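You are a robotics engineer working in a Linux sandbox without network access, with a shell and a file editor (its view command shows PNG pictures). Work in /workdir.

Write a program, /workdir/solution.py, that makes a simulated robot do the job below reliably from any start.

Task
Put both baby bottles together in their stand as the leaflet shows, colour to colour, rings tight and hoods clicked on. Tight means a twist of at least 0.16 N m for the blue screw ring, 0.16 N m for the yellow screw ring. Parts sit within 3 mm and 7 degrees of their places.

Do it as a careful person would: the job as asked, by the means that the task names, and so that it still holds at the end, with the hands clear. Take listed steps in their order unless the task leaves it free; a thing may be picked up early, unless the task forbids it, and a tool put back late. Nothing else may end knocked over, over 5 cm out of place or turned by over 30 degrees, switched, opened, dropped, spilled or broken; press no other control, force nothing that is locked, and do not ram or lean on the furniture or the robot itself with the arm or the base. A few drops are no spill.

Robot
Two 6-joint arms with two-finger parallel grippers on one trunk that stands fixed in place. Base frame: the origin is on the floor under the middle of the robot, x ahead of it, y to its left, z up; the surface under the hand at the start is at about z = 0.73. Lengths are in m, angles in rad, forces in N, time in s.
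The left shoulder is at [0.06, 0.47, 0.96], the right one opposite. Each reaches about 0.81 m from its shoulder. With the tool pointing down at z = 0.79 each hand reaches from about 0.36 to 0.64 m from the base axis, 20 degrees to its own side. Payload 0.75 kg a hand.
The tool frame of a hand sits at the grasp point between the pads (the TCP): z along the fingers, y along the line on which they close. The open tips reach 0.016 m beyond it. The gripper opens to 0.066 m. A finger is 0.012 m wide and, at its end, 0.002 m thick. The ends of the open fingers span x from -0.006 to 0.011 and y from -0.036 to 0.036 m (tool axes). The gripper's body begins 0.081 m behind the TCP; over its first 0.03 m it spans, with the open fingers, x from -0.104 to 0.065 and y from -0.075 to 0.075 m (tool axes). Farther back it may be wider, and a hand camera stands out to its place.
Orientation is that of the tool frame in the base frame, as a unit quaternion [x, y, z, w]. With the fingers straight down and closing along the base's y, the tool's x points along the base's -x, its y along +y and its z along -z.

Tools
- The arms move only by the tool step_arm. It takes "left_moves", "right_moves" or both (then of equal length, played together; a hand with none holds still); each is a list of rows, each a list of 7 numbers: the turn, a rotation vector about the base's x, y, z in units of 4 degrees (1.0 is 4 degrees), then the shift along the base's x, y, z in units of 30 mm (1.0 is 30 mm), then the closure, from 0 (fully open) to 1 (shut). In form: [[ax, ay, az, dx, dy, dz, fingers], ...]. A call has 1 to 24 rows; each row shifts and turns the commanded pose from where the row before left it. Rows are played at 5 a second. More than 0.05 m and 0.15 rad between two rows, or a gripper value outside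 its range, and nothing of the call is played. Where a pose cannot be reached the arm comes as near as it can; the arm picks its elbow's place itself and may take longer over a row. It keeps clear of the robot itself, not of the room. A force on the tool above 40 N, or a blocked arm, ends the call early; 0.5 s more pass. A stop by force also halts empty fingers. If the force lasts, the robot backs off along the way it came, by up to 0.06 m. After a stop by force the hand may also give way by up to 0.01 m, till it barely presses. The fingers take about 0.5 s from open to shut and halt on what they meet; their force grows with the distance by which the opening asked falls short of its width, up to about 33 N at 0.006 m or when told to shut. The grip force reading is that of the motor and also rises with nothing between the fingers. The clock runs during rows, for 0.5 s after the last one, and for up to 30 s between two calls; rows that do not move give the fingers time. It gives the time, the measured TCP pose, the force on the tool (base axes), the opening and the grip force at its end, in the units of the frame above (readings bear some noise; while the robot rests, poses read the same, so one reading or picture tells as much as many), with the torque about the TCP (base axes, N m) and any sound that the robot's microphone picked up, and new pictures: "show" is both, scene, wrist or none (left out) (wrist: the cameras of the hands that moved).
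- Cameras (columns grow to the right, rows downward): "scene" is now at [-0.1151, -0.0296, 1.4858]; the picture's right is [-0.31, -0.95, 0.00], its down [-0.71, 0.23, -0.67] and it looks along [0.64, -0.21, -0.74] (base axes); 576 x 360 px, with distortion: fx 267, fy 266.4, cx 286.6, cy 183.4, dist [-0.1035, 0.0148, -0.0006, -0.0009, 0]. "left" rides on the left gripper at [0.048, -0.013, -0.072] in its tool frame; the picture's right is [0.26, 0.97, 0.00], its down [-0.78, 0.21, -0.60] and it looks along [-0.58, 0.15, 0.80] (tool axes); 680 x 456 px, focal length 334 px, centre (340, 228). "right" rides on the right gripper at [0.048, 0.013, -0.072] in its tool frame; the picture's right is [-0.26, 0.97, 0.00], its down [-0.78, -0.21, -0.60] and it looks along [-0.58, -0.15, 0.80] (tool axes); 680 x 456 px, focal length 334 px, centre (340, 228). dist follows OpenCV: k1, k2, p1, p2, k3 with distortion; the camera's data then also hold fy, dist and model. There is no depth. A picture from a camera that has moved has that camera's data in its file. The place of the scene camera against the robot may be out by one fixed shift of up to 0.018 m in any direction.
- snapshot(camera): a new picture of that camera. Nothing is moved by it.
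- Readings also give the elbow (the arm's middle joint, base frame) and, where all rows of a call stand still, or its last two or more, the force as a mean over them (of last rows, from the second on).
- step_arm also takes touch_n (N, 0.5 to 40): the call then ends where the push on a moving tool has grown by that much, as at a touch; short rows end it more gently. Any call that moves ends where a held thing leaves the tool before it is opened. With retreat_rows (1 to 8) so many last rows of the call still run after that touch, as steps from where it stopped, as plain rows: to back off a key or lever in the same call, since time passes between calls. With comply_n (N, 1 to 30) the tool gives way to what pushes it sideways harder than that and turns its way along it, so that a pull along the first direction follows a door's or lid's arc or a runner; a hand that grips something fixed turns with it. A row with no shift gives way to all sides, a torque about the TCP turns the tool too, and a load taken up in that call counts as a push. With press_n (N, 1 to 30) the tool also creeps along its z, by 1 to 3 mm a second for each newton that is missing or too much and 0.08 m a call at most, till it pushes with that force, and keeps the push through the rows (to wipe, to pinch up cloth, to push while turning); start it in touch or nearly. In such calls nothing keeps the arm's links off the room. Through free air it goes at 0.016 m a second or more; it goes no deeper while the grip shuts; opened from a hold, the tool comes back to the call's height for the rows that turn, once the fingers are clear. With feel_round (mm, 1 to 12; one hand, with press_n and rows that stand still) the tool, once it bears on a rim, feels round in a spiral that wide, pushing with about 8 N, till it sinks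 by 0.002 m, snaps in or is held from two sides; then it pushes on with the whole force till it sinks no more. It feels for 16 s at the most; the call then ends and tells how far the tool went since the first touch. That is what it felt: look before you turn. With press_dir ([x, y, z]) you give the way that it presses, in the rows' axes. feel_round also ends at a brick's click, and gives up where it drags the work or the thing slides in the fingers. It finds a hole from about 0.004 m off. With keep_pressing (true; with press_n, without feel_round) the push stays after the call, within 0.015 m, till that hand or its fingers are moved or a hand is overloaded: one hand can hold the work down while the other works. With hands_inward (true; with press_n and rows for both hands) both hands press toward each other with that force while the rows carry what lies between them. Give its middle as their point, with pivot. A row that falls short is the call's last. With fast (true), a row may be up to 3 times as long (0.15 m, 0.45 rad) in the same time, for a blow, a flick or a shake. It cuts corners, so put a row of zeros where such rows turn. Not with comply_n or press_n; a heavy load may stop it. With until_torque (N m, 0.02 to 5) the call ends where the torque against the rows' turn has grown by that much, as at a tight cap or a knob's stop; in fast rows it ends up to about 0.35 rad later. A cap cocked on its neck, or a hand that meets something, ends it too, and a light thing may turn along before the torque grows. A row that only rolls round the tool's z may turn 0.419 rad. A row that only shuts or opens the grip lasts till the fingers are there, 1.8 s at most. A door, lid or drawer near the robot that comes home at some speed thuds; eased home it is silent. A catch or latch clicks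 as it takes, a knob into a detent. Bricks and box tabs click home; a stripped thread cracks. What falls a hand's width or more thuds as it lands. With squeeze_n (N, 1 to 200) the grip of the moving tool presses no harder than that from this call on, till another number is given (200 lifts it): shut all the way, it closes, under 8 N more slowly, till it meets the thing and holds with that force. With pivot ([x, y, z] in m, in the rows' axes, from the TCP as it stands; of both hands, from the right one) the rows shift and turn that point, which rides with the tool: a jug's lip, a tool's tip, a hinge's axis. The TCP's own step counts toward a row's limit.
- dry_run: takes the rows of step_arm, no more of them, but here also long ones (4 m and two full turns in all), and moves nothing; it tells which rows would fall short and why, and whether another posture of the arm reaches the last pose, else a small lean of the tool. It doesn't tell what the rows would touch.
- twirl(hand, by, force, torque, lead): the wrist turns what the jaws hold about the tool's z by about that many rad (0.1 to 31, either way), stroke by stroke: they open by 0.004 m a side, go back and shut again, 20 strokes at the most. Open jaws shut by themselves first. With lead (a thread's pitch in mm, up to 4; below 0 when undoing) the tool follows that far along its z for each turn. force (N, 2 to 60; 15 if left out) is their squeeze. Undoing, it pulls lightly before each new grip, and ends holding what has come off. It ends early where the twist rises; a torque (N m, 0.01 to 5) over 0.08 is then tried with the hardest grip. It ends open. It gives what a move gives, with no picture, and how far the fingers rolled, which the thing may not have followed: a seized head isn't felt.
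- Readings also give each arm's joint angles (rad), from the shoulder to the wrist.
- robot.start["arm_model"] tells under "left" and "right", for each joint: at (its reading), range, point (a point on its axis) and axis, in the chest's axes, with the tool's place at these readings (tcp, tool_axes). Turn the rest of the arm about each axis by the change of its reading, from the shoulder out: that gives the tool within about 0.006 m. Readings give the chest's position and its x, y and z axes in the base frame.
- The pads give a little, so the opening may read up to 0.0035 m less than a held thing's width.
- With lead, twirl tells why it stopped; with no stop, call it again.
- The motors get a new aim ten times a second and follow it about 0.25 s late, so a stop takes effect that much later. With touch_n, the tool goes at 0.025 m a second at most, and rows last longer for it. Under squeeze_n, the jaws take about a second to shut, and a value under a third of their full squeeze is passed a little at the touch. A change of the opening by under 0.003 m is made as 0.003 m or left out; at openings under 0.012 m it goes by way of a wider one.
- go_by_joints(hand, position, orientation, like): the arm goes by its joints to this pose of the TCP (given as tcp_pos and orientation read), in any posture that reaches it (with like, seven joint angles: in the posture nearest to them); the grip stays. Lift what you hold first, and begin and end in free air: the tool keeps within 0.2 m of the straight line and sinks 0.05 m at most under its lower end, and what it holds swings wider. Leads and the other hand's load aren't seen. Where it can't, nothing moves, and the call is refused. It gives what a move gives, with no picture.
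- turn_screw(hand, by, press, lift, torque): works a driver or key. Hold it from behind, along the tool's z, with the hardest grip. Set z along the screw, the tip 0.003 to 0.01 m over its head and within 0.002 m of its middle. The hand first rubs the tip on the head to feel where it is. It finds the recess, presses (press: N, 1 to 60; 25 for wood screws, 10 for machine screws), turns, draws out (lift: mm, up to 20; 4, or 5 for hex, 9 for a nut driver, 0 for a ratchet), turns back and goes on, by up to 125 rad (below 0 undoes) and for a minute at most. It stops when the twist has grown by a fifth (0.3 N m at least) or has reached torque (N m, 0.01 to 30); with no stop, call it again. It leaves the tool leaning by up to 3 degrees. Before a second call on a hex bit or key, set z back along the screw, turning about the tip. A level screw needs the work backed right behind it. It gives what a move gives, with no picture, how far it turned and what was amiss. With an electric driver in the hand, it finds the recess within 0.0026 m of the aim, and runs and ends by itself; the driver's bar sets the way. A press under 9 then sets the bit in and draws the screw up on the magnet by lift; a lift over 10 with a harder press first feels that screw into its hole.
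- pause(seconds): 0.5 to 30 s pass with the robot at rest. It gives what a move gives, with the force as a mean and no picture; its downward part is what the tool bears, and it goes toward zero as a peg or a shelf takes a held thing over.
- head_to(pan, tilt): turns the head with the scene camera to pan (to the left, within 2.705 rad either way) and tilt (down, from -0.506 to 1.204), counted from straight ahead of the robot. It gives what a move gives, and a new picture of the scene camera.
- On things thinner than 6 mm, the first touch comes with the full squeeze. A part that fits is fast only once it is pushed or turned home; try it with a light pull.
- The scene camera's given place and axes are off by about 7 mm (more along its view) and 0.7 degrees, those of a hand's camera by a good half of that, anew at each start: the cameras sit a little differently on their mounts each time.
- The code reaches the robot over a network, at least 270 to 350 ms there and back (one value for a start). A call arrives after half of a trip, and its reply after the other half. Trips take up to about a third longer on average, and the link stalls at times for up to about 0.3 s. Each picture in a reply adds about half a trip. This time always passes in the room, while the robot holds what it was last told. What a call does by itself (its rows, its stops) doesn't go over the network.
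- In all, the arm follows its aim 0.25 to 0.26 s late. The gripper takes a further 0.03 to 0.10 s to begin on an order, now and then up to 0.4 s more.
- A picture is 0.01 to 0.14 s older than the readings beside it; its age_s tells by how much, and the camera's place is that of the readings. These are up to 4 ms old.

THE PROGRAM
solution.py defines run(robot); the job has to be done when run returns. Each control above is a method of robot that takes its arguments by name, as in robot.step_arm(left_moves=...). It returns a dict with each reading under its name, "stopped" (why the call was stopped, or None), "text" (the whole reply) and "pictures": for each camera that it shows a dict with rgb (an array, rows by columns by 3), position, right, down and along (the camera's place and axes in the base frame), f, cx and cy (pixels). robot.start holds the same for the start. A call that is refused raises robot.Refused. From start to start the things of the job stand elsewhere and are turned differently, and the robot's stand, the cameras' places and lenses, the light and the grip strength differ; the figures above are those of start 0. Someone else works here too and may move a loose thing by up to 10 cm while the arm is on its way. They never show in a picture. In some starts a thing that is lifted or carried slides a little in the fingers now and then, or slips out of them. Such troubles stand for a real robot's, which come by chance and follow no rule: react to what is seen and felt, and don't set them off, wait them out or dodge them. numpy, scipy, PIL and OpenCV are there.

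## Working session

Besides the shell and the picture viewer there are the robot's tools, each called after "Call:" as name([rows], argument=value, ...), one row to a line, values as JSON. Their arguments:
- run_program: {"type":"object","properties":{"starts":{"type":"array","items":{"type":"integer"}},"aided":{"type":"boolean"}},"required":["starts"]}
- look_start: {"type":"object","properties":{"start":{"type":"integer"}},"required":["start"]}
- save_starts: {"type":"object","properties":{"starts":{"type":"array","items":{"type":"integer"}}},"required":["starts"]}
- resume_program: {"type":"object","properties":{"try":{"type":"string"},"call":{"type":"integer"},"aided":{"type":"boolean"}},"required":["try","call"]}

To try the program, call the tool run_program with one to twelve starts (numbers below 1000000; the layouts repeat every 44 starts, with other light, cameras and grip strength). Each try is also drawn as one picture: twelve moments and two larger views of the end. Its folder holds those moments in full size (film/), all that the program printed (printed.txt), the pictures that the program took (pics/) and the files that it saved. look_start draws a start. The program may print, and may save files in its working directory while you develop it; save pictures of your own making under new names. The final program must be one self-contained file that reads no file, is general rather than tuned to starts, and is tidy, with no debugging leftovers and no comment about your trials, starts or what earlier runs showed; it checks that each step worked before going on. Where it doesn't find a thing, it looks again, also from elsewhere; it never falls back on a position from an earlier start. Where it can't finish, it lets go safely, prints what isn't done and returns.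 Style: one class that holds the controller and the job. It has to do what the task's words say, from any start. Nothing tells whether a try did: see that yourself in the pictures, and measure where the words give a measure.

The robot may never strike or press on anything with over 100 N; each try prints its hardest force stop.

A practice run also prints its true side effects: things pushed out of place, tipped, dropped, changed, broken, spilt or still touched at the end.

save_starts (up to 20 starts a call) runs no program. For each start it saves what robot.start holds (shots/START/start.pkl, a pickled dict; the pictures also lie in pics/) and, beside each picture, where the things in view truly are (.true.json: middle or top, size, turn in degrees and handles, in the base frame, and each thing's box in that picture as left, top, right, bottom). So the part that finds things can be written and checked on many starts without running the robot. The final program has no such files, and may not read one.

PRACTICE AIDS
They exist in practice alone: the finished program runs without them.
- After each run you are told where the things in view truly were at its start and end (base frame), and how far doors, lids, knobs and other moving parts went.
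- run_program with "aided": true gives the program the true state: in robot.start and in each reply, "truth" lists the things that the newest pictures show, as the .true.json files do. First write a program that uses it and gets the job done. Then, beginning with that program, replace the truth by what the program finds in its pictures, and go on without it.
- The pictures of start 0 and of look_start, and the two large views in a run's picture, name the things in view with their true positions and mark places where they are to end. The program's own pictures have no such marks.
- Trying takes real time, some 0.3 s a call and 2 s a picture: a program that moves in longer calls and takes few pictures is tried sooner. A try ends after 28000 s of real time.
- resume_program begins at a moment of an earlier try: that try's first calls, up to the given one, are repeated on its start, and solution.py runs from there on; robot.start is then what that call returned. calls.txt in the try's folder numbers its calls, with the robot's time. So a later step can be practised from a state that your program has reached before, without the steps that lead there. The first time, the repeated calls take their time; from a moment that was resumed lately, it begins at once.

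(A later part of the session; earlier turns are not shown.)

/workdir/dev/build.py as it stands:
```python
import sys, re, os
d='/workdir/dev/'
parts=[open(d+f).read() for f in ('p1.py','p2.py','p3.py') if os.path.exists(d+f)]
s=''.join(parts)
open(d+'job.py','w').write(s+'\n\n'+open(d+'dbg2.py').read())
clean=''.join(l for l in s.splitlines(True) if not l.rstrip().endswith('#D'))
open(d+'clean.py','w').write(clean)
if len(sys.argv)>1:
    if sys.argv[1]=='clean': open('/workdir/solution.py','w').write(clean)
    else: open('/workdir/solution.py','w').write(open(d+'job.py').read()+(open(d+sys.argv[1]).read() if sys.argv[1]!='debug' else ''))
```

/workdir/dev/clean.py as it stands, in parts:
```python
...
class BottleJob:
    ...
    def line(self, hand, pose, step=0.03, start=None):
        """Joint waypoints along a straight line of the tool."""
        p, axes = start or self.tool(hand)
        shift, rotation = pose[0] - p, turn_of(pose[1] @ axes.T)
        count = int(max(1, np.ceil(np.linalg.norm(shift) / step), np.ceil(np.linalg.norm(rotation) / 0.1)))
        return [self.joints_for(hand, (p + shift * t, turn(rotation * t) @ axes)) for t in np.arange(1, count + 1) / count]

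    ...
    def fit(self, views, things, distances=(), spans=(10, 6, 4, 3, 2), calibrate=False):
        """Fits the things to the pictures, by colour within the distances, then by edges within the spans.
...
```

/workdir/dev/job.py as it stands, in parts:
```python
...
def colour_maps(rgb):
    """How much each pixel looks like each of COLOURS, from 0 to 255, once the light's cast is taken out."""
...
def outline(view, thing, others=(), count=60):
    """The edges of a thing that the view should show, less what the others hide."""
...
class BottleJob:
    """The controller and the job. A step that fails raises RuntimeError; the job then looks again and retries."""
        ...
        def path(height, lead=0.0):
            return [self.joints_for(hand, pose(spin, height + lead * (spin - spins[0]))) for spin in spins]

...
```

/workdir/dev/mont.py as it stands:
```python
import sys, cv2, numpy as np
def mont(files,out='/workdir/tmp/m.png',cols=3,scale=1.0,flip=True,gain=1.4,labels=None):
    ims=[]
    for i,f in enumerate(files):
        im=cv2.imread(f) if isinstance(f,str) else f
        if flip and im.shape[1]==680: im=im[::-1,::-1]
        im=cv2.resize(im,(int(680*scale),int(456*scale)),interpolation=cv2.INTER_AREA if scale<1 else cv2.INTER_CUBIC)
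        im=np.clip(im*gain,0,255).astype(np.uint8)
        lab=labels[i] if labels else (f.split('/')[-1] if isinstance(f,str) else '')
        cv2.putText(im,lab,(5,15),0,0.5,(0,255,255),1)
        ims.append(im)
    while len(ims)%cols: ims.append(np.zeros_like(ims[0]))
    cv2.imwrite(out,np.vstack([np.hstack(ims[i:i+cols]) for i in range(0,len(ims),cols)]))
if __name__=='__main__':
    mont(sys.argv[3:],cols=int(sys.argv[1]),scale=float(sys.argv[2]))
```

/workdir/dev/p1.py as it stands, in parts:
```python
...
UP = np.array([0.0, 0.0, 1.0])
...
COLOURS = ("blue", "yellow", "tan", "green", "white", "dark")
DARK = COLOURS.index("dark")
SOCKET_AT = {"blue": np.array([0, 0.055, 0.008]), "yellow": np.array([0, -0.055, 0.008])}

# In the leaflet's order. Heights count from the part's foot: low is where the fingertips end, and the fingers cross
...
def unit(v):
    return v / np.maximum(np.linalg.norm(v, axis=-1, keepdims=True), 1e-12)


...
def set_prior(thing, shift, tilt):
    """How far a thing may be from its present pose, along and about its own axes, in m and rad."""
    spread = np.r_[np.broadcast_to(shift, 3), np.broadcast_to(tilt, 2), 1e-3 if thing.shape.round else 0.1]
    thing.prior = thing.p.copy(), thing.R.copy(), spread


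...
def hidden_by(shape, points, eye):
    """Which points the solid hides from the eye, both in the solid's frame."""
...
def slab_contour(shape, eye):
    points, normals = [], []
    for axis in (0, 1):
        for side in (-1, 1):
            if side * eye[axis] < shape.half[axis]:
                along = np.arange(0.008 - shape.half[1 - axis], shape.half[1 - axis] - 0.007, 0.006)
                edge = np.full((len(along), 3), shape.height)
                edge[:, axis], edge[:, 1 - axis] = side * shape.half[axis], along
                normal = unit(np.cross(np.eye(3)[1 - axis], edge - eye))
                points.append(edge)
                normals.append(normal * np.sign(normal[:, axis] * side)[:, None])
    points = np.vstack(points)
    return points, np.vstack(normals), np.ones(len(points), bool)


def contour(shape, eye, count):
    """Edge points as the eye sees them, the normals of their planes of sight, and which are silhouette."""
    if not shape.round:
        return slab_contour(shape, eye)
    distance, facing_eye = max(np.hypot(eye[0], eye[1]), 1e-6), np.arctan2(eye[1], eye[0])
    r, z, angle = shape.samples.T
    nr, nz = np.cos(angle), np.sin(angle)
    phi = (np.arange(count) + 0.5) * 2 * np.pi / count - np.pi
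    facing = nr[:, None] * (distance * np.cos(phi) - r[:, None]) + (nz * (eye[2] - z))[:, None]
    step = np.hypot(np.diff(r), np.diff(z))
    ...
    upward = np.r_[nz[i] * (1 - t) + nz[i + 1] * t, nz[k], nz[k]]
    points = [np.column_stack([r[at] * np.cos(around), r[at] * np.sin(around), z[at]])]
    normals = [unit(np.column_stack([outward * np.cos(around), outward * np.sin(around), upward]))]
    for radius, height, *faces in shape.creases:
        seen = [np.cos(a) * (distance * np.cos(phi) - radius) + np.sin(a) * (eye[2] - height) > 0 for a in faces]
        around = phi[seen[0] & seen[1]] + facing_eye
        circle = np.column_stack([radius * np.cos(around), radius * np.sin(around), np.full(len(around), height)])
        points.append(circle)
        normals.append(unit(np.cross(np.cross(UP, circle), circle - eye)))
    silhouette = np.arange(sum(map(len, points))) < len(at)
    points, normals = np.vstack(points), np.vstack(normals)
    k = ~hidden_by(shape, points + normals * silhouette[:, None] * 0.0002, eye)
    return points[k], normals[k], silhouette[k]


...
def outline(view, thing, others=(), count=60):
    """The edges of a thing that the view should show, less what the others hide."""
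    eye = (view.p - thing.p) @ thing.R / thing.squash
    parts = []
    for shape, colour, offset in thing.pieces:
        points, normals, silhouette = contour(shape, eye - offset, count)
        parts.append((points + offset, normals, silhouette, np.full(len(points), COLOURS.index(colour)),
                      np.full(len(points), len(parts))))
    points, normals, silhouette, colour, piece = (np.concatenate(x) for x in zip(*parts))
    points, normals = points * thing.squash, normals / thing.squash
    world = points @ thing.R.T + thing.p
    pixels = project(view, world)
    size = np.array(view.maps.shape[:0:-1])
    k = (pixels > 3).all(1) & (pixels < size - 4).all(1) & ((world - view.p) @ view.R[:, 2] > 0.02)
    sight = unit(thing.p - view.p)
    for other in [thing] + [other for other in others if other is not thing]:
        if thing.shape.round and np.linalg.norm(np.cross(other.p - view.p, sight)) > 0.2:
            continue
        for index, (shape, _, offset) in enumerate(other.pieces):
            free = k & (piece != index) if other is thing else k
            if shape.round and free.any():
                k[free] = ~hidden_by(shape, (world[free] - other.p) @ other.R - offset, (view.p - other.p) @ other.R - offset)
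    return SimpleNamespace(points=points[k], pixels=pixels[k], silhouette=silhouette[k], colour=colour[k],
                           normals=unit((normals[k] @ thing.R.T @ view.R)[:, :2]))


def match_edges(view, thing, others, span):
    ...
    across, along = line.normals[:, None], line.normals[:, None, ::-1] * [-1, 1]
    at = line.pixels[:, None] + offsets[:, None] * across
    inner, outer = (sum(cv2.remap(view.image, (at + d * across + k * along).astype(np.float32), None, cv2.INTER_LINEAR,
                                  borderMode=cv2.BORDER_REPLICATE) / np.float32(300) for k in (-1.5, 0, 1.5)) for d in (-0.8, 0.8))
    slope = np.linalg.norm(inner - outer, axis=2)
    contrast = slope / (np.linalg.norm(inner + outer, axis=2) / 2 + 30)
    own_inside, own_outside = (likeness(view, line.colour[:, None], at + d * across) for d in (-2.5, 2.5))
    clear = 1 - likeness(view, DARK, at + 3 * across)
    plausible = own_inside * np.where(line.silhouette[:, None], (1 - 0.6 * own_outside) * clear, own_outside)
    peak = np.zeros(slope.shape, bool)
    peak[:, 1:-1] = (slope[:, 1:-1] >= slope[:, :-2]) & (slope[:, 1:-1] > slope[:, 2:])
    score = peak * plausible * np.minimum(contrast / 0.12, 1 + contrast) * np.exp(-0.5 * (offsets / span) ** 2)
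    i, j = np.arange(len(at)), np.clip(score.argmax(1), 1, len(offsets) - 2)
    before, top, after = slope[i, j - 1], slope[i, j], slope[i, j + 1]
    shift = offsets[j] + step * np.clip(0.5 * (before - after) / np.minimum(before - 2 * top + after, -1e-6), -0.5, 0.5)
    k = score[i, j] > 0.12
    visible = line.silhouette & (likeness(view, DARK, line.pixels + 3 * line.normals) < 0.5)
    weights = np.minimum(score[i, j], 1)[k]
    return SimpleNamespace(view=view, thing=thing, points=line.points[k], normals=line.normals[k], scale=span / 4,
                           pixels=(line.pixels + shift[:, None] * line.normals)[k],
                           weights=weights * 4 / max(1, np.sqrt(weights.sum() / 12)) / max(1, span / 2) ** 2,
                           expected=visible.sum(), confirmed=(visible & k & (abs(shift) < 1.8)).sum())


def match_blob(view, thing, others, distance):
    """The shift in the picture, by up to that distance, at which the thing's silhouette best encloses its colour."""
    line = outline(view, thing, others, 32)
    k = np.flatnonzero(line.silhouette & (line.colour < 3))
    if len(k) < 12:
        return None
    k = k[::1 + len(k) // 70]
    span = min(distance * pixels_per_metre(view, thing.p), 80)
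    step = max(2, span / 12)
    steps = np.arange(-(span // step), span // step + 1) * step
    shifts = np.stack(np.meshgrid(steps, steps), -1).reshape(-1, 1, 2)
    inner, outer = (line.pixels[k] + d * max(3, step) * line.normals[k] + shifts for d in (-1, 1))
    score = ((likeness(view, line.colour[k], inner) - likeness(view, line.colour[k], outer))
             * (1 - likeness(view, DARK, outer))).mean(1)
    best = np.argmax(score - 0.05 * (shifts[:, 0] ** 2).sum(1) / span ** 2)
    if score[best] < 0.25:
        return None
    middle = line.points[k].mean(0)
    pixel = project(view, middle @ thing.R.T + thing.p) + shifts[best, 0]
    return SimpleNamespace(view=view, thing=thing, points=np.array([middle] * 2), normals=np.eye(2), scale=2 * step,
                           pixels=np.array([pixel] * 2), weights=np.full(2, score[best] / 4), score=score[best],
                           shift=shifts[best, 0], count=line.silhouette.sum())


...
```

```bash
cd /workdir; grep -v "guess\|confirm " runs/032_start0/notes.txt | cut -c1-200 | head -150
```

```text
== look at the table  call 0 t=0.0 cpu 0
calibrate green board 0.97 white stand 0.94 blue bottle 0.91 yellow bottle 0.92 tan teat 0.91 tan teat 0.90 blue ring 0.92 yellow ring 0.92 blue hood 0.97 yellow hood 0.95
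calibrate green board 0.97 white stand 0.94 blue bottle 0.92 yellow bottle 0.92 tan teat 0.91 tan teat 0.90 blue ring 0.91 yellow ring 0.92 blue hood 0.97 yellow hood 0.96
== put the bottle for the blue socket in place  call 46 t=129.0 cpu 17
   plan blue bottle->blue right lean 0.20 cost 0.19+0.05 from [ 0.47  -0.013  0.74 ] to [ 0.454 -0.11   0.747] tilt 0.00 early False
      near blue bottle 0.98 moved [-0.   0.2  1.4]
      settle 0 miss [ 1.  -2.4  1.8] 0.008
      settle 1 miss [2.1 1.4 7.5] 0.024
      settle 2 miss [-0.   1.4  5.5] 0.012
      settle 3 miss [-0.7 -1.1 -2.5] 0.004
      lower 60 miss [-0.1 -0.4 -0.7] F [5.5, 6.5, 1.0] w 0.066
      lower 48 miss [-0.3 -0.6 -3.8] F [4.4, 5.8, 1.9] w 0.066
  !! the right hand met something on its way down t=174.9 calls=58
   plan blue bottle->blue right lean 0.20 cost 0.19+0.05 from [ 0.47  -0.013  0.741] to [ 0.454 -0.11   0.747] tilt 0.00 early False
      near blue bottle 0.98 moved [-0.3 -0.2  0.3]
      settle 0 miss [ 0.3 -0.6 -7.9] 0.018
      settle 1 miss [-0.8  0.5  0.6] 0.006
      lower 60 miss [-1.1  0.3 -0.5] F [0.5, 0.9, 2.4] w 0.066
      lower 48 miss [-1.   0.8 -1. ] F [1.7, 1.2, 1.8] w 0.066
      lower 37 miss [-0.9  0.9 -1.1] F [1.7, 1.3, 2.1] w 0.066
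      lower 25 miss [-1.1  0.1  0.4] F [0.6, 0.1, 2.2] w 0.066
      lower 14 miss [-0.4  1.2  0.1] F [1.0, 2.1, 1.4] w 0.066
      lower 2 miss [-1.   0.3 -0.5] F [1.4, 1.5, 2.6] w 0.066
      lowered miss [-0.7  0.4 -0.4] F [0.9, 1.3, 2.5] w 0.066
      gripped 0.0528 18.7
   plan blue bottle->blue right lean 0.20 cost 0.00+0.05 from [ 0.469 -0.013  0.742] to [ 0.454 -0.11   0.747] tilt 0.00 early False
      held 0.50 w 0.0525 foot [12.2  0.  68.8] -> [10.1  0.5 68.9] axis [-0.199  0.    -0.98 ] -> [-0.184  0.003 -0.983]
      near white stand 0.85 moved [-0.  -0.2  0.2]
      settle 0 miss [ 2.8 -1.8  0.6] 0.006
      settle 1 miss [ 1.   0.5 -0.4] 0.006
      held 0.57 w 0.0525 foot [10.1  0.5 68.9] -> [10.2  0.5 68.8] axis [-0.184  0.003 -0.983] -> [-0.183  0.004 -0.983]
      near white stand 0.76 moved [-0.2  0.4 -0.2]
      settle 0 miss [0.7 0.8 0.1] 0.004
      held 0.60 w 0.0525 foot [10.2  0.5 68.8] -> [10.   0.5 68.9] axis [-0.183  0.004 -0.983] -> [-0.182  0.003 -0.983]
      lined up [-0.7 -0.8 -0.4] tilt 0.004 TRUE d [0. 0.] z 0.781 tilt 2 mine z 0.7831
      lower 25 miss [-0.6  0.4 -2.3] F [-1.4, 0.9, 2.7] w 0.0525
      lower 13 miss [0.  0.8 1.2] F [0.8, 0.9, 2.1] w 0.0525
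      lower 2 miss [ 0.   1.  -0.9] F [1.3, 0.3, 0.8] w 0.0525
      lowered miss [-1.3 -0.1 -1.7] F [-0.7, -1.1, 7.4] w 0.0525
      near white stand 0.73 moved [ 0.9  0.6 -0.2]
   on seat 0.78 [-2.3 -3.9  1.5] tilt 0.062 TRUE d [1. 0.] z 0.748 tilt 0 mine z 0.7487
      near white stand 0.94 moved [0.5 0.2 0.1]
   on seat 0.92 [0.9 0.5 1.5] tilt 0.006 TRUE d [1. 0.] z 0.748 tilt 0 mine z 0.7487
== put the bottle for the yellow socket in place  call 96 t=264.1 cpu 21
   plan yellow bottle->yellow right lean 0.00 cost 0.01+0.01 from [ 0.468 -0.389  0.74 ] to [ 0.454 -0.219  0.747] tilt 0.00 early False
      near yellow bottle 0.95 moved [-0.5  0.3  0.8]
      settle 0 miss [-1.8 -0.9 -1.4] 0.008
      settle 1 miss [0.5 0.1 0.3] 0.009
      lower 60 miss [ 0.9  0.3 -0.7] F [1.8, 0.6, 2.5] w 0.0655
      lower 49 miss [ 0.1 -0.1  1. ] F [0.7, 0.5, 3.0] w 0.0655
      lower 37 miss [-0.5 -0.  -1.8] F [0.4, 0.7, 2.0] w 0.0655
      lower 25 miss [0.6 0.2 0. ] F [0.8, 1.1, 2.4] w 0.0655
      lower 14 miss [-1.2  0.   1.2] F [0.9, 0.7, 2.4] w 0.0655
      lower 2 miss [-0.1  0.2  0.5] F [1.4, 0.7, 2.5] w 0.0655
      lowered miss [-0.1  0.4  1.1] F [0.9, 1.2, 3.3] w 0.0655
      gripped 0.053 17.2
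   plan yellow bottle->yellow right lean 0.00 cost 0.00+0.01 from [ 0.468 -0.388  0.741] to [ 0.454 -0.219  0.747] tilt 0.00 early False
      held 0.41 w 0.053 foot [ 0.   0.  72.4] -> [-0.2 -0.2 73.7] axis [-0.  0. -1.] -> [ 0.013  0.015 -1.   ]
      near white stand 0.82 moved [1.  0.  0.2]
      settle 0 miss [ 2.5 -0.1  0.2] 0.008
      held 0.68 w 0.053 foot [-0.2 -0.2 73.7] -> [ 0.4 -0.2 72.8] axis [ 0.013  0.015 -1.   ] -> [-0.005  0.009 -1.   ]
      near white stand 0.72 moved [-0.3 -0.1  0.3]
      settle 0 miss [ 2.6 -1.3  0.2] 0.011
      settle 1 miss [ 0.4  0.7 -0.5] 0.011
      held 0.47 w 0.053 foot [ 0.4 -0.2 72.8] -> [ 0.9 -0.2 73.6] axis [-0.005  0.009 -1.   ] -> [-0.034  0.002 -0.999]
      lined up [-1.2 -0.7 -0.6] tilt 0.028 TRUE d [ 2. -1.] z 0.782 tilt 1 mine z 0.7831
      lower 25 miss [-0.3  1.7  0.6] F [0.7, 1.0, 2.1] w 0.053
      lower 13 miss [-1.   1.  -1.3] F [0.7, 1.1, 2.0] w 0.053
      lower 2 miss [-0.8  1.3  0.6] F [1.8, 0.3, 4.6] w 0.053
      lowered miss [-2.3  0.6 -0.6] F [0.3, -0.9, 7.8] w 0.053
      near white stand 0.59 moved [ 2.1 -0.6  0.1]
   on seat 0.72 [-1.6 -0.5  0.8] tilt 0.005 TRUE d [1. 1.] z 0.748 tilt 0 mine z 0.7486
== put the teat for the blue socket in place  call 126 t=331.3 cpu 23
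   plan tan teat->blue right lean 0.20 cost 0.08+0.05 from [ 0.343 -0.103  0.741] to [ 0.456 -0.109  0.854] tilt 0.00 early False
      near tan teat 0.87 moved [0.  0.4 0.1]
      settle 0 miss [ 3.4 -1.5 -0.8] 0.010
      settle 1 miss [ 0.4 -0.2 -0.4] 0.010
      lower 41 miss [-0.1 -0.2 -0.9] F [0.6, 1.7, 2.8] w 0.066
      lower 28 miss [-0.1 -0.2  0.4] F [0.6, 2.0, 2.4] w 0.066
      lower 15 miss [0.1 0.3 0.1] F [-0.6, 0.8, 2.7] w 0.066
      lower 2 miss [-0.2 -0.1  0.6] F [0.0, 2.2, 2.2] w 0.066
      lowered miss [-0.6  0.4  0.1] F [1.7, 0.9, 2.9] w 0.066
      gripped 0.0281 10.9
   plan tan teat->blue right lean 0.20 cost 0.00+0.05 from [ 0.343 -0.102  0.741] to [ 0.456 -0.109  0.854] tilt 0.00 early False
      held 0.90 w 0.0265 foot [ 1.5  0.  27.8] -> [ 2.9  0.5 27.3] axis [-0.199  0.    -0.98 ] -> [-0.218 -0.005 -0.976]
      near blue bottle 0.58 moved [2.6 1.3 0.2]
      settle 0 miss [1.7 1.4 0.1] 0.002
      held 0.93 w 0.0265 foot [ 2.9  0.5 27.3] -> [ 3.   0.5 27.4] axis [-0.218 -0.005 -0.976] -> [-0.222 -0.006 -0.975]
      near blue bottle 0.45 moved [0.3 1.7 0. ]
      settle 0 miss [1.5 1.5 0.6] 0.004
      settle 1 miss [ 0.6  0.4 -0.3] 0.003
      held 0.90 w 0.0265 foot [ 3.   0.5 27.4] -> [ 3.   0.5 27.3] axis [-0.222 -0.006 -0.975] -> [-0.223 -0.005 -0.975]
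      lined up [-0.7 -0.6  0.1] tilt 0.002 TRUE d [2. 4.] z 0.863 tilt 2 mine z 0.8650
      lower 2 miss [-0.6 -0.2 -3.2] F [-0.1, 0.4, 5.7] w 0.0265
      lowered miss [-1.2 -0.8  2.1] F [0.2, 0.0, 5.9] w 0.0265
      near blue bottle 0.58 moved [-3.6 -3.7  0.2]
   on seat 0.50 [-1.1  0.1  0.1] tilt 0.052 TRUE d [ -9. -10.] z 0.839 tilt 61 mine z 0.8542
      near blue bottle 0.80 moved [0.6 0.4 0.1]
   on seat 0.59 [3.3 2.4 4.5] tilt 0.146 TRUE d [ -9. -10.] z 0.839 tilt 61 mine z 0.8588
   plan tan teat->blue right lean 0.20 cost 0.57+0.05 from [ 0.555 -0.147  0.74 ] to [ 0.456 -0.109  0.854] tilt 0.00 early False
      near tan teat 0.94 moved [ 0.  -0.1  0.3]
      settle 0 miss [1.7 0.3 3.3] 0.006
      settle 1 miss [-0.6 -0.7 -1. ] 0.007
      lower 41 miss [-0.  -0.5 -0.3] F [0.7, 0.9, 3.8] w 0.066
      lower 28 miss [ 0.1 -0.1  0.3] F [2.3, 1.3, 1.8] w 0.066
      lower 15 miss [1.3 0.8 1.5] F [-3.7, -2.5, 1.9] w 0.066
      lower 2 miss [-0.3  0.  -1. ] F [-0.1, 0.8, 3.3] w 0.066
      lowered miss [0.9 0.5 2.5] F [-4.3, -2.2, 2.6] w 0.066
      gripped 0.0385 7.9
   plan tan teat->blue right lean 0.20 cost 0.00+0.05 from [ 0.555 -0.147  0.741] to [ 0.456 -0.109  0.854] tilt 0.00 early False
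      held 0.58 w 0.0364 foot [ 2.   0.  24.1] -> [ 2.   0.1 26.5] axis [-0.199  0.    -0.98 ] -> [-0.324  0.004 -0.946]
      near blue bottle 0.49 moved [-2.6 -4.1 -0.2]
      settle 0 miss [ 0.6 -0.4 -0.9] 0.006
      held 0.58 w 0.0364 foot [ 2.   0.1 26.5] -> [ 3.1  0.1 26.6] axis [-0.324  0.004 -0.946] -> [-0.38  -0.001 -0.925]
      near blue bottle 0.59 moved [1.7 3.7 0.2]
      settle 0 miss [ -2.   -5.4 -10.6] 0.033
   ! t=482.9 call 185 stopped in row 14 (right hand): the held thing left the tool; the commanded pose is now the measured one []
  !! the right arm stopped short: stopped in row 14 (right hand): the held thing left the tool; the commanded pose is now the measured one t=482.9 calls=185
   ! t=488.7 call 186 None ['heard: thud']
   plan tan teat->blue right lean 0.39 cost 0.00+0.16 from [ 0.452 -0.114  0.889] to [ 0.455 -0.11   0.854] tilt 0.00 early False
      held 0.21 w 0.0257 foot [ 3.1  0.1 26.6] -> [ 0.2  0.5 28.6] axis [-0.38  -0.001 -0.925] -> [-0.397  0.006 -0.918]
  !! the tan teat isn't seen clearly in the fingers t=497.7 calls=190
   plan tan teat->blue right lean 0.39 cost 0.00+0.16 from [ 0.459 -0.106  0.922] to [ 0.455 -0.11   0.854] tilt 0.00 early False
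      held 0.19 w 0.0257 foot [ 3.1  0.1 26.6] -> [ 0.2  0.4 27.7] axis [-0.38  -0.001 -0.925] -> [-0.378  0.001 -0.926]
  !! the tan teat isn't seen clearly in the fingers t=510.9 calls=194
   plan tan teat->blue right lean 0.39 cost 0.00+0.16 from [ 0.458 -0.109  0.924] to [ 0.455 -0.11   0.854] tilt 0.00 early False
      held 0.19 w 0.0257 foot [ 3.1  0.1 26.6] -> [ 1.5  0.4 27.4] axis [-0.38  -0.001 -0.925] -> [-0.45   0.005 -0.893]
  !! the tan teat isn't seen clearly in the fingers t=524.0 calls=198
   plan tan teat->blue right lean 0.39 cost 0.00+0.16 from [ 0.457 -0.108  0.923] to [ 0.455 -0.11   0.854] tilt 0.00 early False
      held 0.25 w 0.0257 foot [ 3.1  0.1 26.6] -> [ 1.6  0.7 27.2] axis [-0.38  -0.001 -0.925] -> [-0.443  0.007 -0.896]
  !! the tan teat isn't seen clearly in the fingers t=537.4 calls=202
   plan tan teat->blue right lean 0.39 cost 0.00+0.16 from [ 0.457 -0.108  0.919] to [ 0.455 -0.11   0.854] tilt 0.00 early False
      held 0.24 w 0.0257 foot [ 3.1  0.1 26.6] -> [ 0.6  0.5 27.7] axis [-0.38  -0.001 -0.925] -> [-0.398  0.002 -0.918]
  !! the tan teat isn't seen clearly in the fingers t=550.8 calls=206
      lower 38 miss [ -4.9  -4.  -13.6] F [0.4, 1.5, 2.1] w 0.0257
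  !! the right hand met something on its way down t=560.6 calls=208
      lower 38 miss [-4.6  3.8 -2.2] F [-2.7, -5.4, 1.4] w 0.0257
      lower 26 miss [-0.5 -0.5 -2.1] F [-2.9, -4.7, 2.8] w 0.0257
      lower 14 miss [-0.8 -0.9 -0.5] F [-0.9, -1.6, 2.1] w 0.0257
      lower 2 miss [ -2.2  -4.6 -10.5] F [0.0, -0.7, 6.7] w 0.0257
  !! the right hand met something on its way down t=579.9 calls=214
      lower 38 miss [3.6 6.6 8.8] F [-3.6, -8.4, 1.5] w 0.026
      lower 26 miss [0.2 2.1 4.3] F [-3.2, -8.3, 1.3] w 0.026
      lower 14 miss [-0.9 -0.1  0. ] F [-2.9, -7.2, 2.7] w 0.026
      lower 2 miss [-2.9 -4.3 -9.6] F [0.3, -0.6, 5.7] w 0.0257
  !! the right hand met something on its way down t=599.4 calls=220
      lower 38 miss [4.8 4.4 6.9] F [-4.6, -7.3, 1.5] w 0.026
      lower 26 miss [ 2.5 -0.4  3.3] F [-1.9, -5.2, 1.5] w 0.026
      lower 14 miss [ 2.6 -0.4  1.5] F [-3.6, -8.3, 1.5] w 0.026
      lower 2 miss [-0.1 -5.4 -9.4] F [-3.7, -6.2, 7.4] w 0.0257
```

View /workdir/runs/032_start0/film.png

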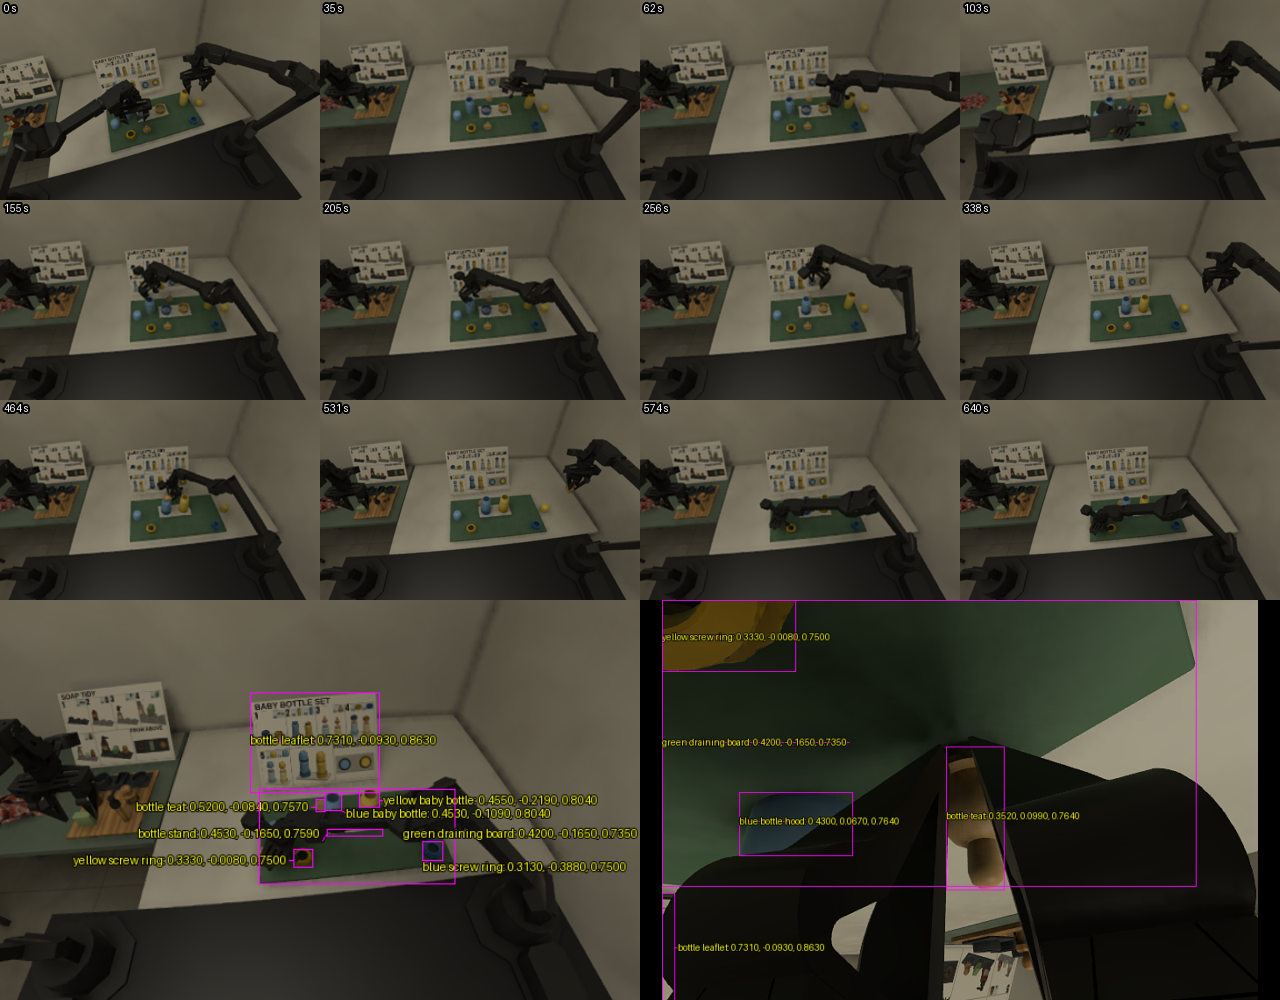

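```bash
cd /workdir; cat > tmp/sk.py <<'EOF'
import sys; sys.path.insert(0,'dev')
from job import *
from mont import mont
import glob
def load(f):
    v,state=pickle.load(open(f,'rb'))
    v.rgb=cv2.imdecode(v.png,cv2.IMREAD_COLOR)
    v.image=(cv2.GaussianBlur(v.rgb.astype(np.float32),(0,0),0.7)*100).astype(np.uint16); v.maps=colour_maps(v.rgb)
    J=BottleJob.__new__(BottleJob); J.__dict__.update(state); J.note=print; J.truth=v.truth; J.sketch=lambda *a:None; J.rng=np.random.default_rng(0)
    return J,v
def draw(v,things,s=1,gain=1.3,only=None):
    im=np.clip(cv2.resize(v.rgb[...,::-1],None,fx=s,fy=s,interpolation=cv2.INTER_CUBIC)*gain,0,255).astype(np.uint8)
    for t in only or things:
        l=outline(v,t,things)
        for p,k in zip((l.pixels+.5)*s-.5,l.silhouette): cv2.circle(im,tuple(np.round(p*8).astype(int)),8,(0,0,255) if k else (255,0,255),-1,shift=3)
    return im
def files(run,calls):
    return [f for f in sorted(glob.glob(f'runs/{run}/dbg/0*.pkl')) if int(f.split('/')[-1][:4]) in calls]
if __name__=='__main__':
    fs=files(sys.argv[1],eval(sys.argv[2])); ims=[]
    for f in fs:
        J,v=load(f); ims.append(draw(v,J.things))
    cols=int(sys.argv[3]) if len(sys.argv)>3 else 2
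    mont(ims,cols=cols,scale=float(sys.argv[4]) if len(sys.argv)>4 else 1.0,gain=1.0,labels=[f.split('/')[-1] for f in fs])
EOF
ls runs/032_start0/dbg | tr '\n' ' '; python3 tmp/sk.py 032_start0 "range(140,156)"
```

```text
0052_hover.pkl 0064_hover.pkl 0077_held.pkl 0080_held.pkl 0082_held.pkl 0090_seat.pkl 0092_seat.pkl 0100_hover.pkl 0113_held.pkl 0115_held.pkl 0118_held.pkl 0126_seat.pkl 0130_hover.pkl 0141_held.pkl 0143_held.pkl 0146_held.pkl 0152_seat.pkl 0154_seat.pkl 0170_hover.pkl 0181_held.pkl 0183_held.pkl 0190_held-bad.pkl 0194_held-bad.pkl 0198_held-bad.pkl 0202_held-bad.pkl 0206_held-bad.pkl cp_0.pkl cp_126.pkl cp_46.pkl cp_96.pkl 
```

View /workdir/tmp/m.png

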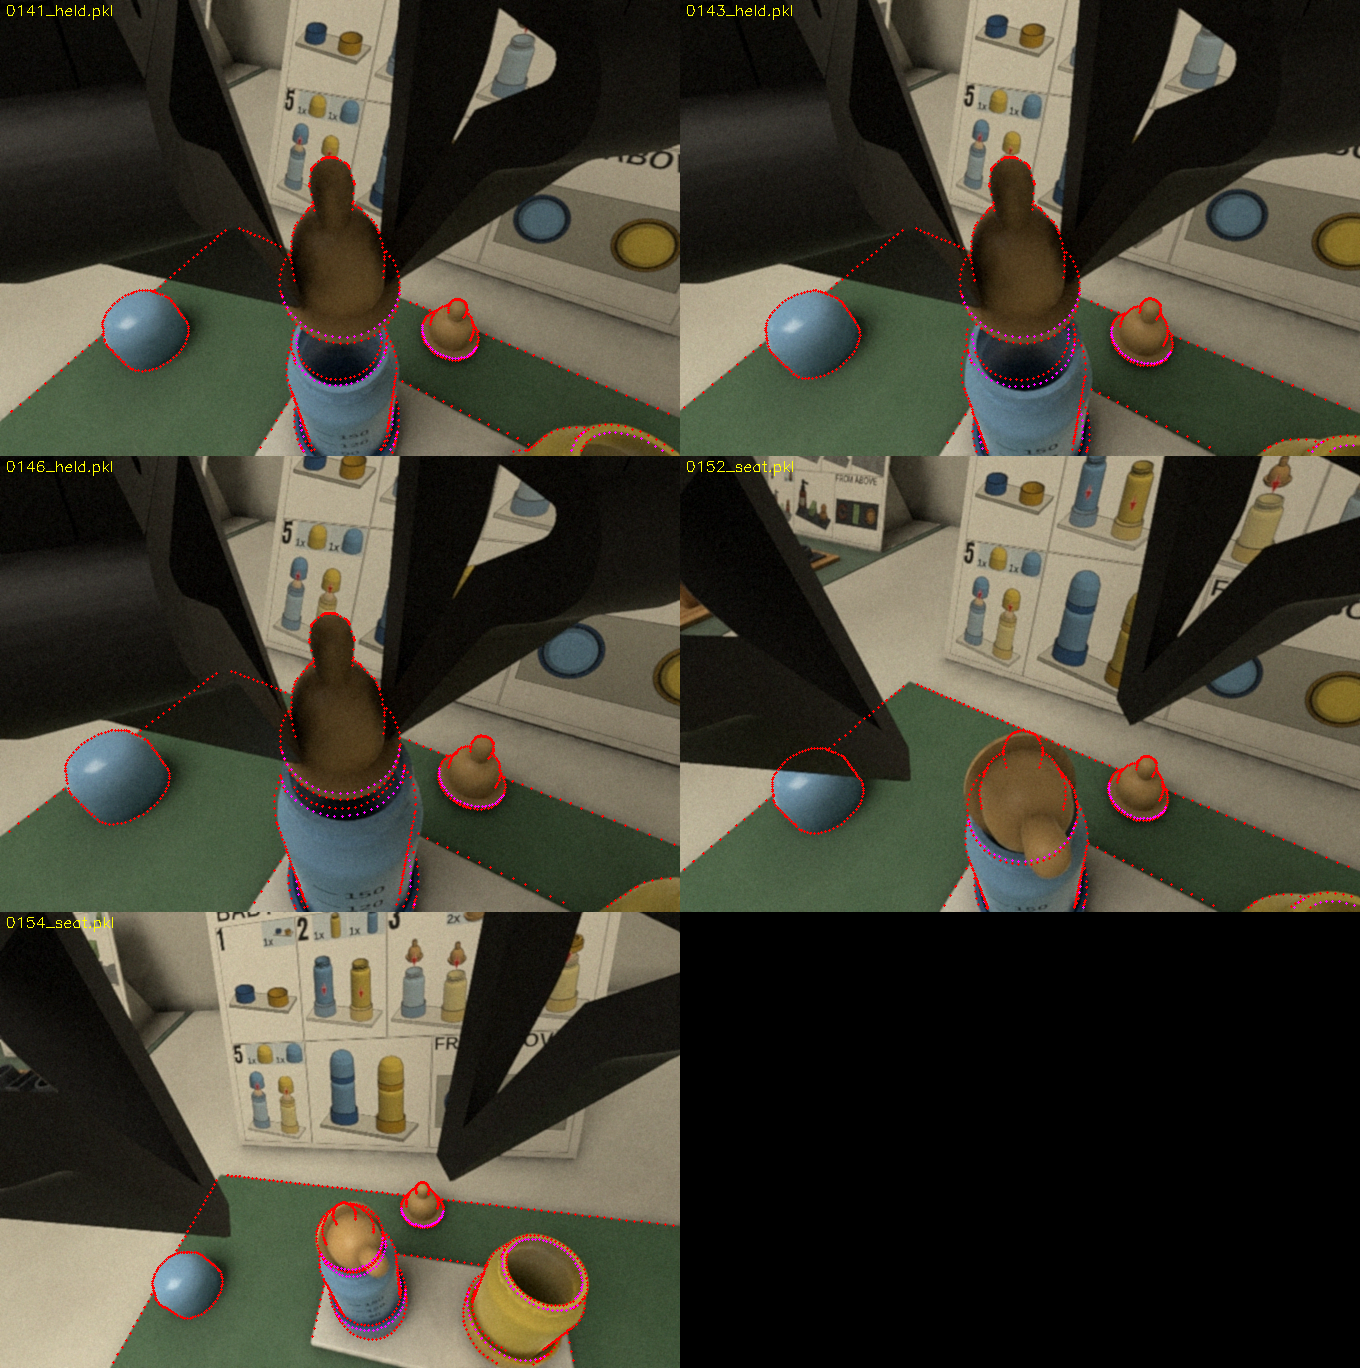

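```bash
cd /workdir; python3 tmp/sk.py 032_start0 "(77,82,90,113,118,126)"
```

```text
(no output)
```

View /workdir/tmp/m.png

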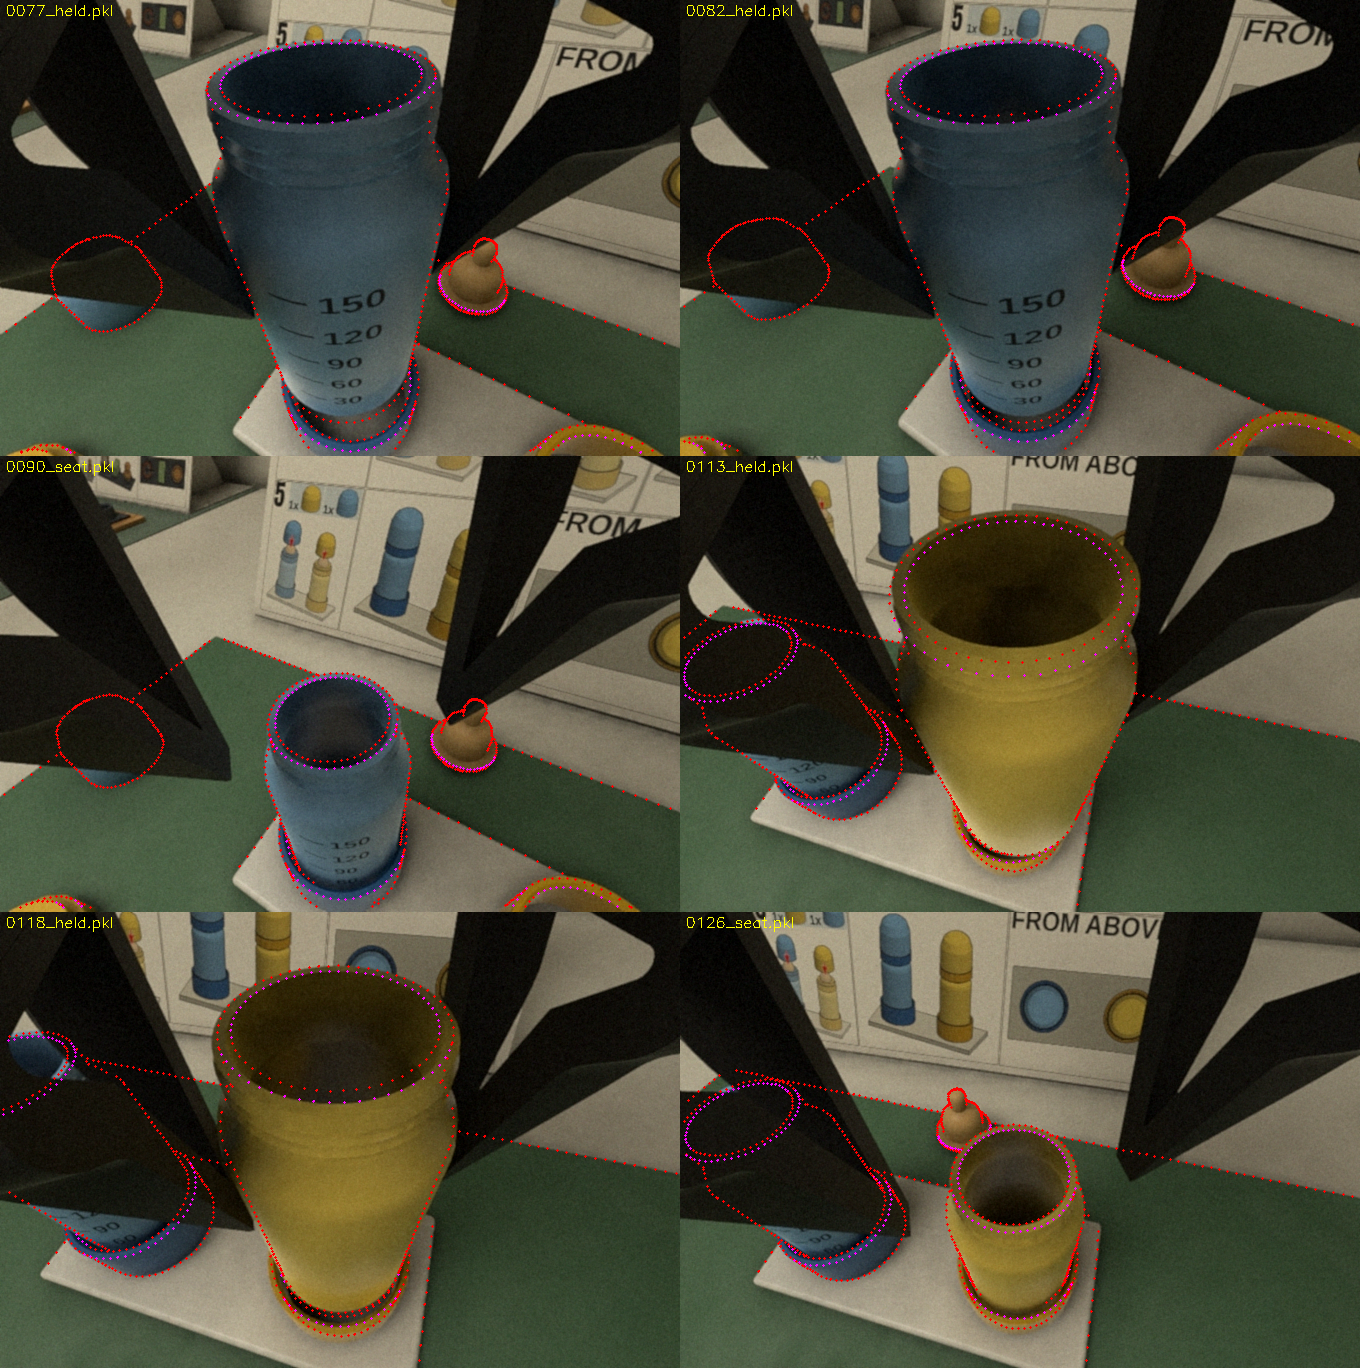

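```bash
cd /workdir; python3 - <<'EOF'
def sub(p,a,b,n=1):
    assert p.count(a)>=1,a
    return p.replace(a,b) if n==0 else p.replace(a,b,n)
p=open('dev/p1.py').read()
p=sub(p,'DARK = COLOURS.index("dark")\n','DARK = COLOURS.index("dark")\nSILHOUETTE, HOLE, CREASE = range(3)\n')
p=sub(p,'return points, np.vstack(normals), np.ones(len(points), bool)','return points, np.vstack(normals), np.full(len(points), SILHOUETTE)')
p=sub(p,'the normals of their planes of sight, and which are silhouette."""','the normals of their planes of sight, and the kind of each edge."""')
p=sub(p,'''        normals.append(unit(np.cross(np.cross(UP, circle), circle - eye)))
    silhouette = np.arange(sum(map(len, points))) < len(at)
    points, normals = np.vstack(points), np.vstack(normals)
    k = ~hidden_by(shape, points + normals * silhouette[:, None] * 0.0002, eye)
    return points[k], normals[k], silhouette[k]
''','''        normal = unit(np.cross(np.cross(UP, circle), circle - eye))
        normals.append(np.where(normal[:, 2:] < 0, normal, -normal))
    points, normals = np.vstack(points), np.vstack(normals)
    edge = np.r_[np.where(outward < -0.3, HOLE, SILHOUETTE), np.full(len(points) - len(at), CREASE)]
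    k = ~hidden_by(shape, points + normals * (edge != CREASE)[:, None] * 0.0002, eye)
    return points[k], normals[k], edge[k]
''')
p=sub(p,'''        points, normals, silhouette = contour(shape, eye - offset, count)
        parts.append((points + offset, normals, silhouette, np.full(len(points), COLOURS.index(colour)),
                      np.full(len(points), len(parts))))
    points, normals, silhouette, colour, piece =''','''        points, normals, edge = contour(shape, eye - offset, count)
        parts.append((points + offset, normals, edge, np.full(len(points), COLOURS.index(colour)), np.full(len(points), len(parts))))
    points, normals, edge, colour, piece =''')
p=sub(p,'silhouette=silhouette[k]','edge=edge[k]')
p=sub(p,'''    plausible = own_inside * np.where(line.silhouette[:, None], (1 - 0.6 * own_outside) * clear, own_outside)
''','''    darker_outside = (inner - outer).sum(2) > 0
    plausible = own_inside * np.choose(line.edge[:, None], [
        (1 - 0.6 * own_outside) * clear, np.maximum(darker_outside, 1 - own_outside), darker_outside * own_outside])
''')
p=sub(p,'visible = line.silhouette & (','visible = (line.edge == SILHOUETTE) & (')
p=sub(p,'np.flatnonzero(line.silhouette & (line.colour < 3))','np.flatnonzero((line.edge != CREASE) & (line.colour < 3))')
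p=sub(p,'count=line.silhouette.sum())','count=(line.edge != CREASE).sum())')
open('dev/p1.py','w').write(p)
p=open('tmp/sk.py').read()
p=sub(p,'l.silhouette)','l.edge)'); p=sub(p,'(0,0,255) if k else (255,0,255)','[(0,0,255),(0,255,0),(255,0,255)][k]')
open('tmp/sk.py','w').write(p)
EOF
python3 dev/build.py
cat > tmp/f1.py <<'EOF'
from sk import *
rng=np.random.default_rng(1)
def trial(J,v,t,prior,dist,spans,amp,n=6,p0=None):
    p0=t.p.copy() if p0 is None else p0; R0=t.R.copy(); out=[]
    for i in range(n):
        t.p=p0+R0@(rng.uniform(-1,1,3)*amp); t.R=R0.copy(); set_prior(t,*prior)
        s,=J.fit([v],[t],dist,spans); out.append(np.r_[(t.p-p0)*1000,t.R[:2,2]*100,s])
    out=np.array(out); return f"mean {np.round(out.mean(0),2)} sd {np.round(out.std(0),2)[:5]}"
ims=[]
for f in files('032_start0',(77,82,113,118)):
    J,v=load(f); t=J.arms['right'].load
    print(f[-14:],trial(J,v,t,([.003,.0005,.003],[.01,.08]),(.01,),(10,6,4,3,2),[.002,.0003,.002])); ims.append(draw(v,J.things))
J0,_=load(files('032_start0',(130,))[0]); b0=J0.stacks['blue'].p
for f in files('032_start0',(141,143,146)):
    J,v=load(f); t=J.stacks['blue']
    for dist,spans in (((.012,),(10,6,4,3,2)),((),(10,6,4,3,2)),((),(5,4,3,2))):
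        print(f[-14:],dist,spans,trial(J,v,t,([.005,.005,.0005],.002),dist,spans,[.0015,.0015,0],p0=b0))
    if len(ims)<6: ims.append(draw(v,J.things))
mont(ims,cols=2,gain=1)
EOF
python3 tmp/f1.py
```

```text
/0077_held.pkl mean [ 0.8   1.3  -0.53  0.63  0.51  0.54] sd [0.86 1.21 0.52 1.66 1.58]
/0082_held.pkl mean [-0.84 -0.82 -0.04  1.8   1.16  0.58] sd [1.18 1.63 0.5  1.12 1.02]
/0113_held.pkl mean [-2.25 -0.94  0.84  2.16  1.7   0.51] sd [0.71 0.71 0.11 1.95 0.84]
/0118_held.pkl mean [ 0.16  0.28  0.87 -0.32 -1.64  0.62] sd [0.17 0.14 0.18 1.33 0.94]
/0141_held.pkl (0.012,) (10, 6, 4, 3, 2) mean [ 0.57 -0.73  0.6   0.18 -0.04  0.79] sd [0. 0. 0. 0. 0.]
/0141_held.pkl () (10, 6, 4, 3, 2) mean [ 0.57 -0.77  0.6   0.18 -0.01  0.79] sd [0. 0. 0. 0. 0.]
/0141_held.pkl () (5, 4, 3, 2) mean [ 0.56 -0.79  0.6   0.19  0.02  0.77] sd [0. 0. 0. 0. 0.]
/0143_held.pkl (0.012,) (10, 6, 4, 3, 2) mean [ 0.34 -0.76  0.63  0.25 -0.1   0.76] sd [0. 0. 0. 0. 0.]
/0143_held.pkl () (10, 6, 4, 3, 2) mean [ 0.35 -0.8   0.65  0.24 -0.06  0.77] sd [0.   0.01 0.01 0.   0.  ]
/0143_held.pkl () (5, 4, 3, 2) mean [ 0.14 -0.61  0.58  0.24 -0.04  0.7 ] sd [0.45 0.51 0.2  0.02 0.01]
/0146_held.pkl (0.012,) (10, 6, 4, 3, 2) mean [ 3.42  4.25  0.03  0.3  -0.14  0.48] sd [0.41 0.64 0.05 0.01 0.01]
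/0146_held.pkl () (10, 6, 4, 3, 2) mean [ 0.23 -0.69  0.61  0.3  -0.05  0.79] sd [0. 0. 0. 0. 0.]
/0146_held.pkl () (5, 4, 3, 2) mean [ 0.21 -0.76  0.62  0.31  0.01  0.8 ] sd [0.   0.   0.01 0.   0.  ]
```

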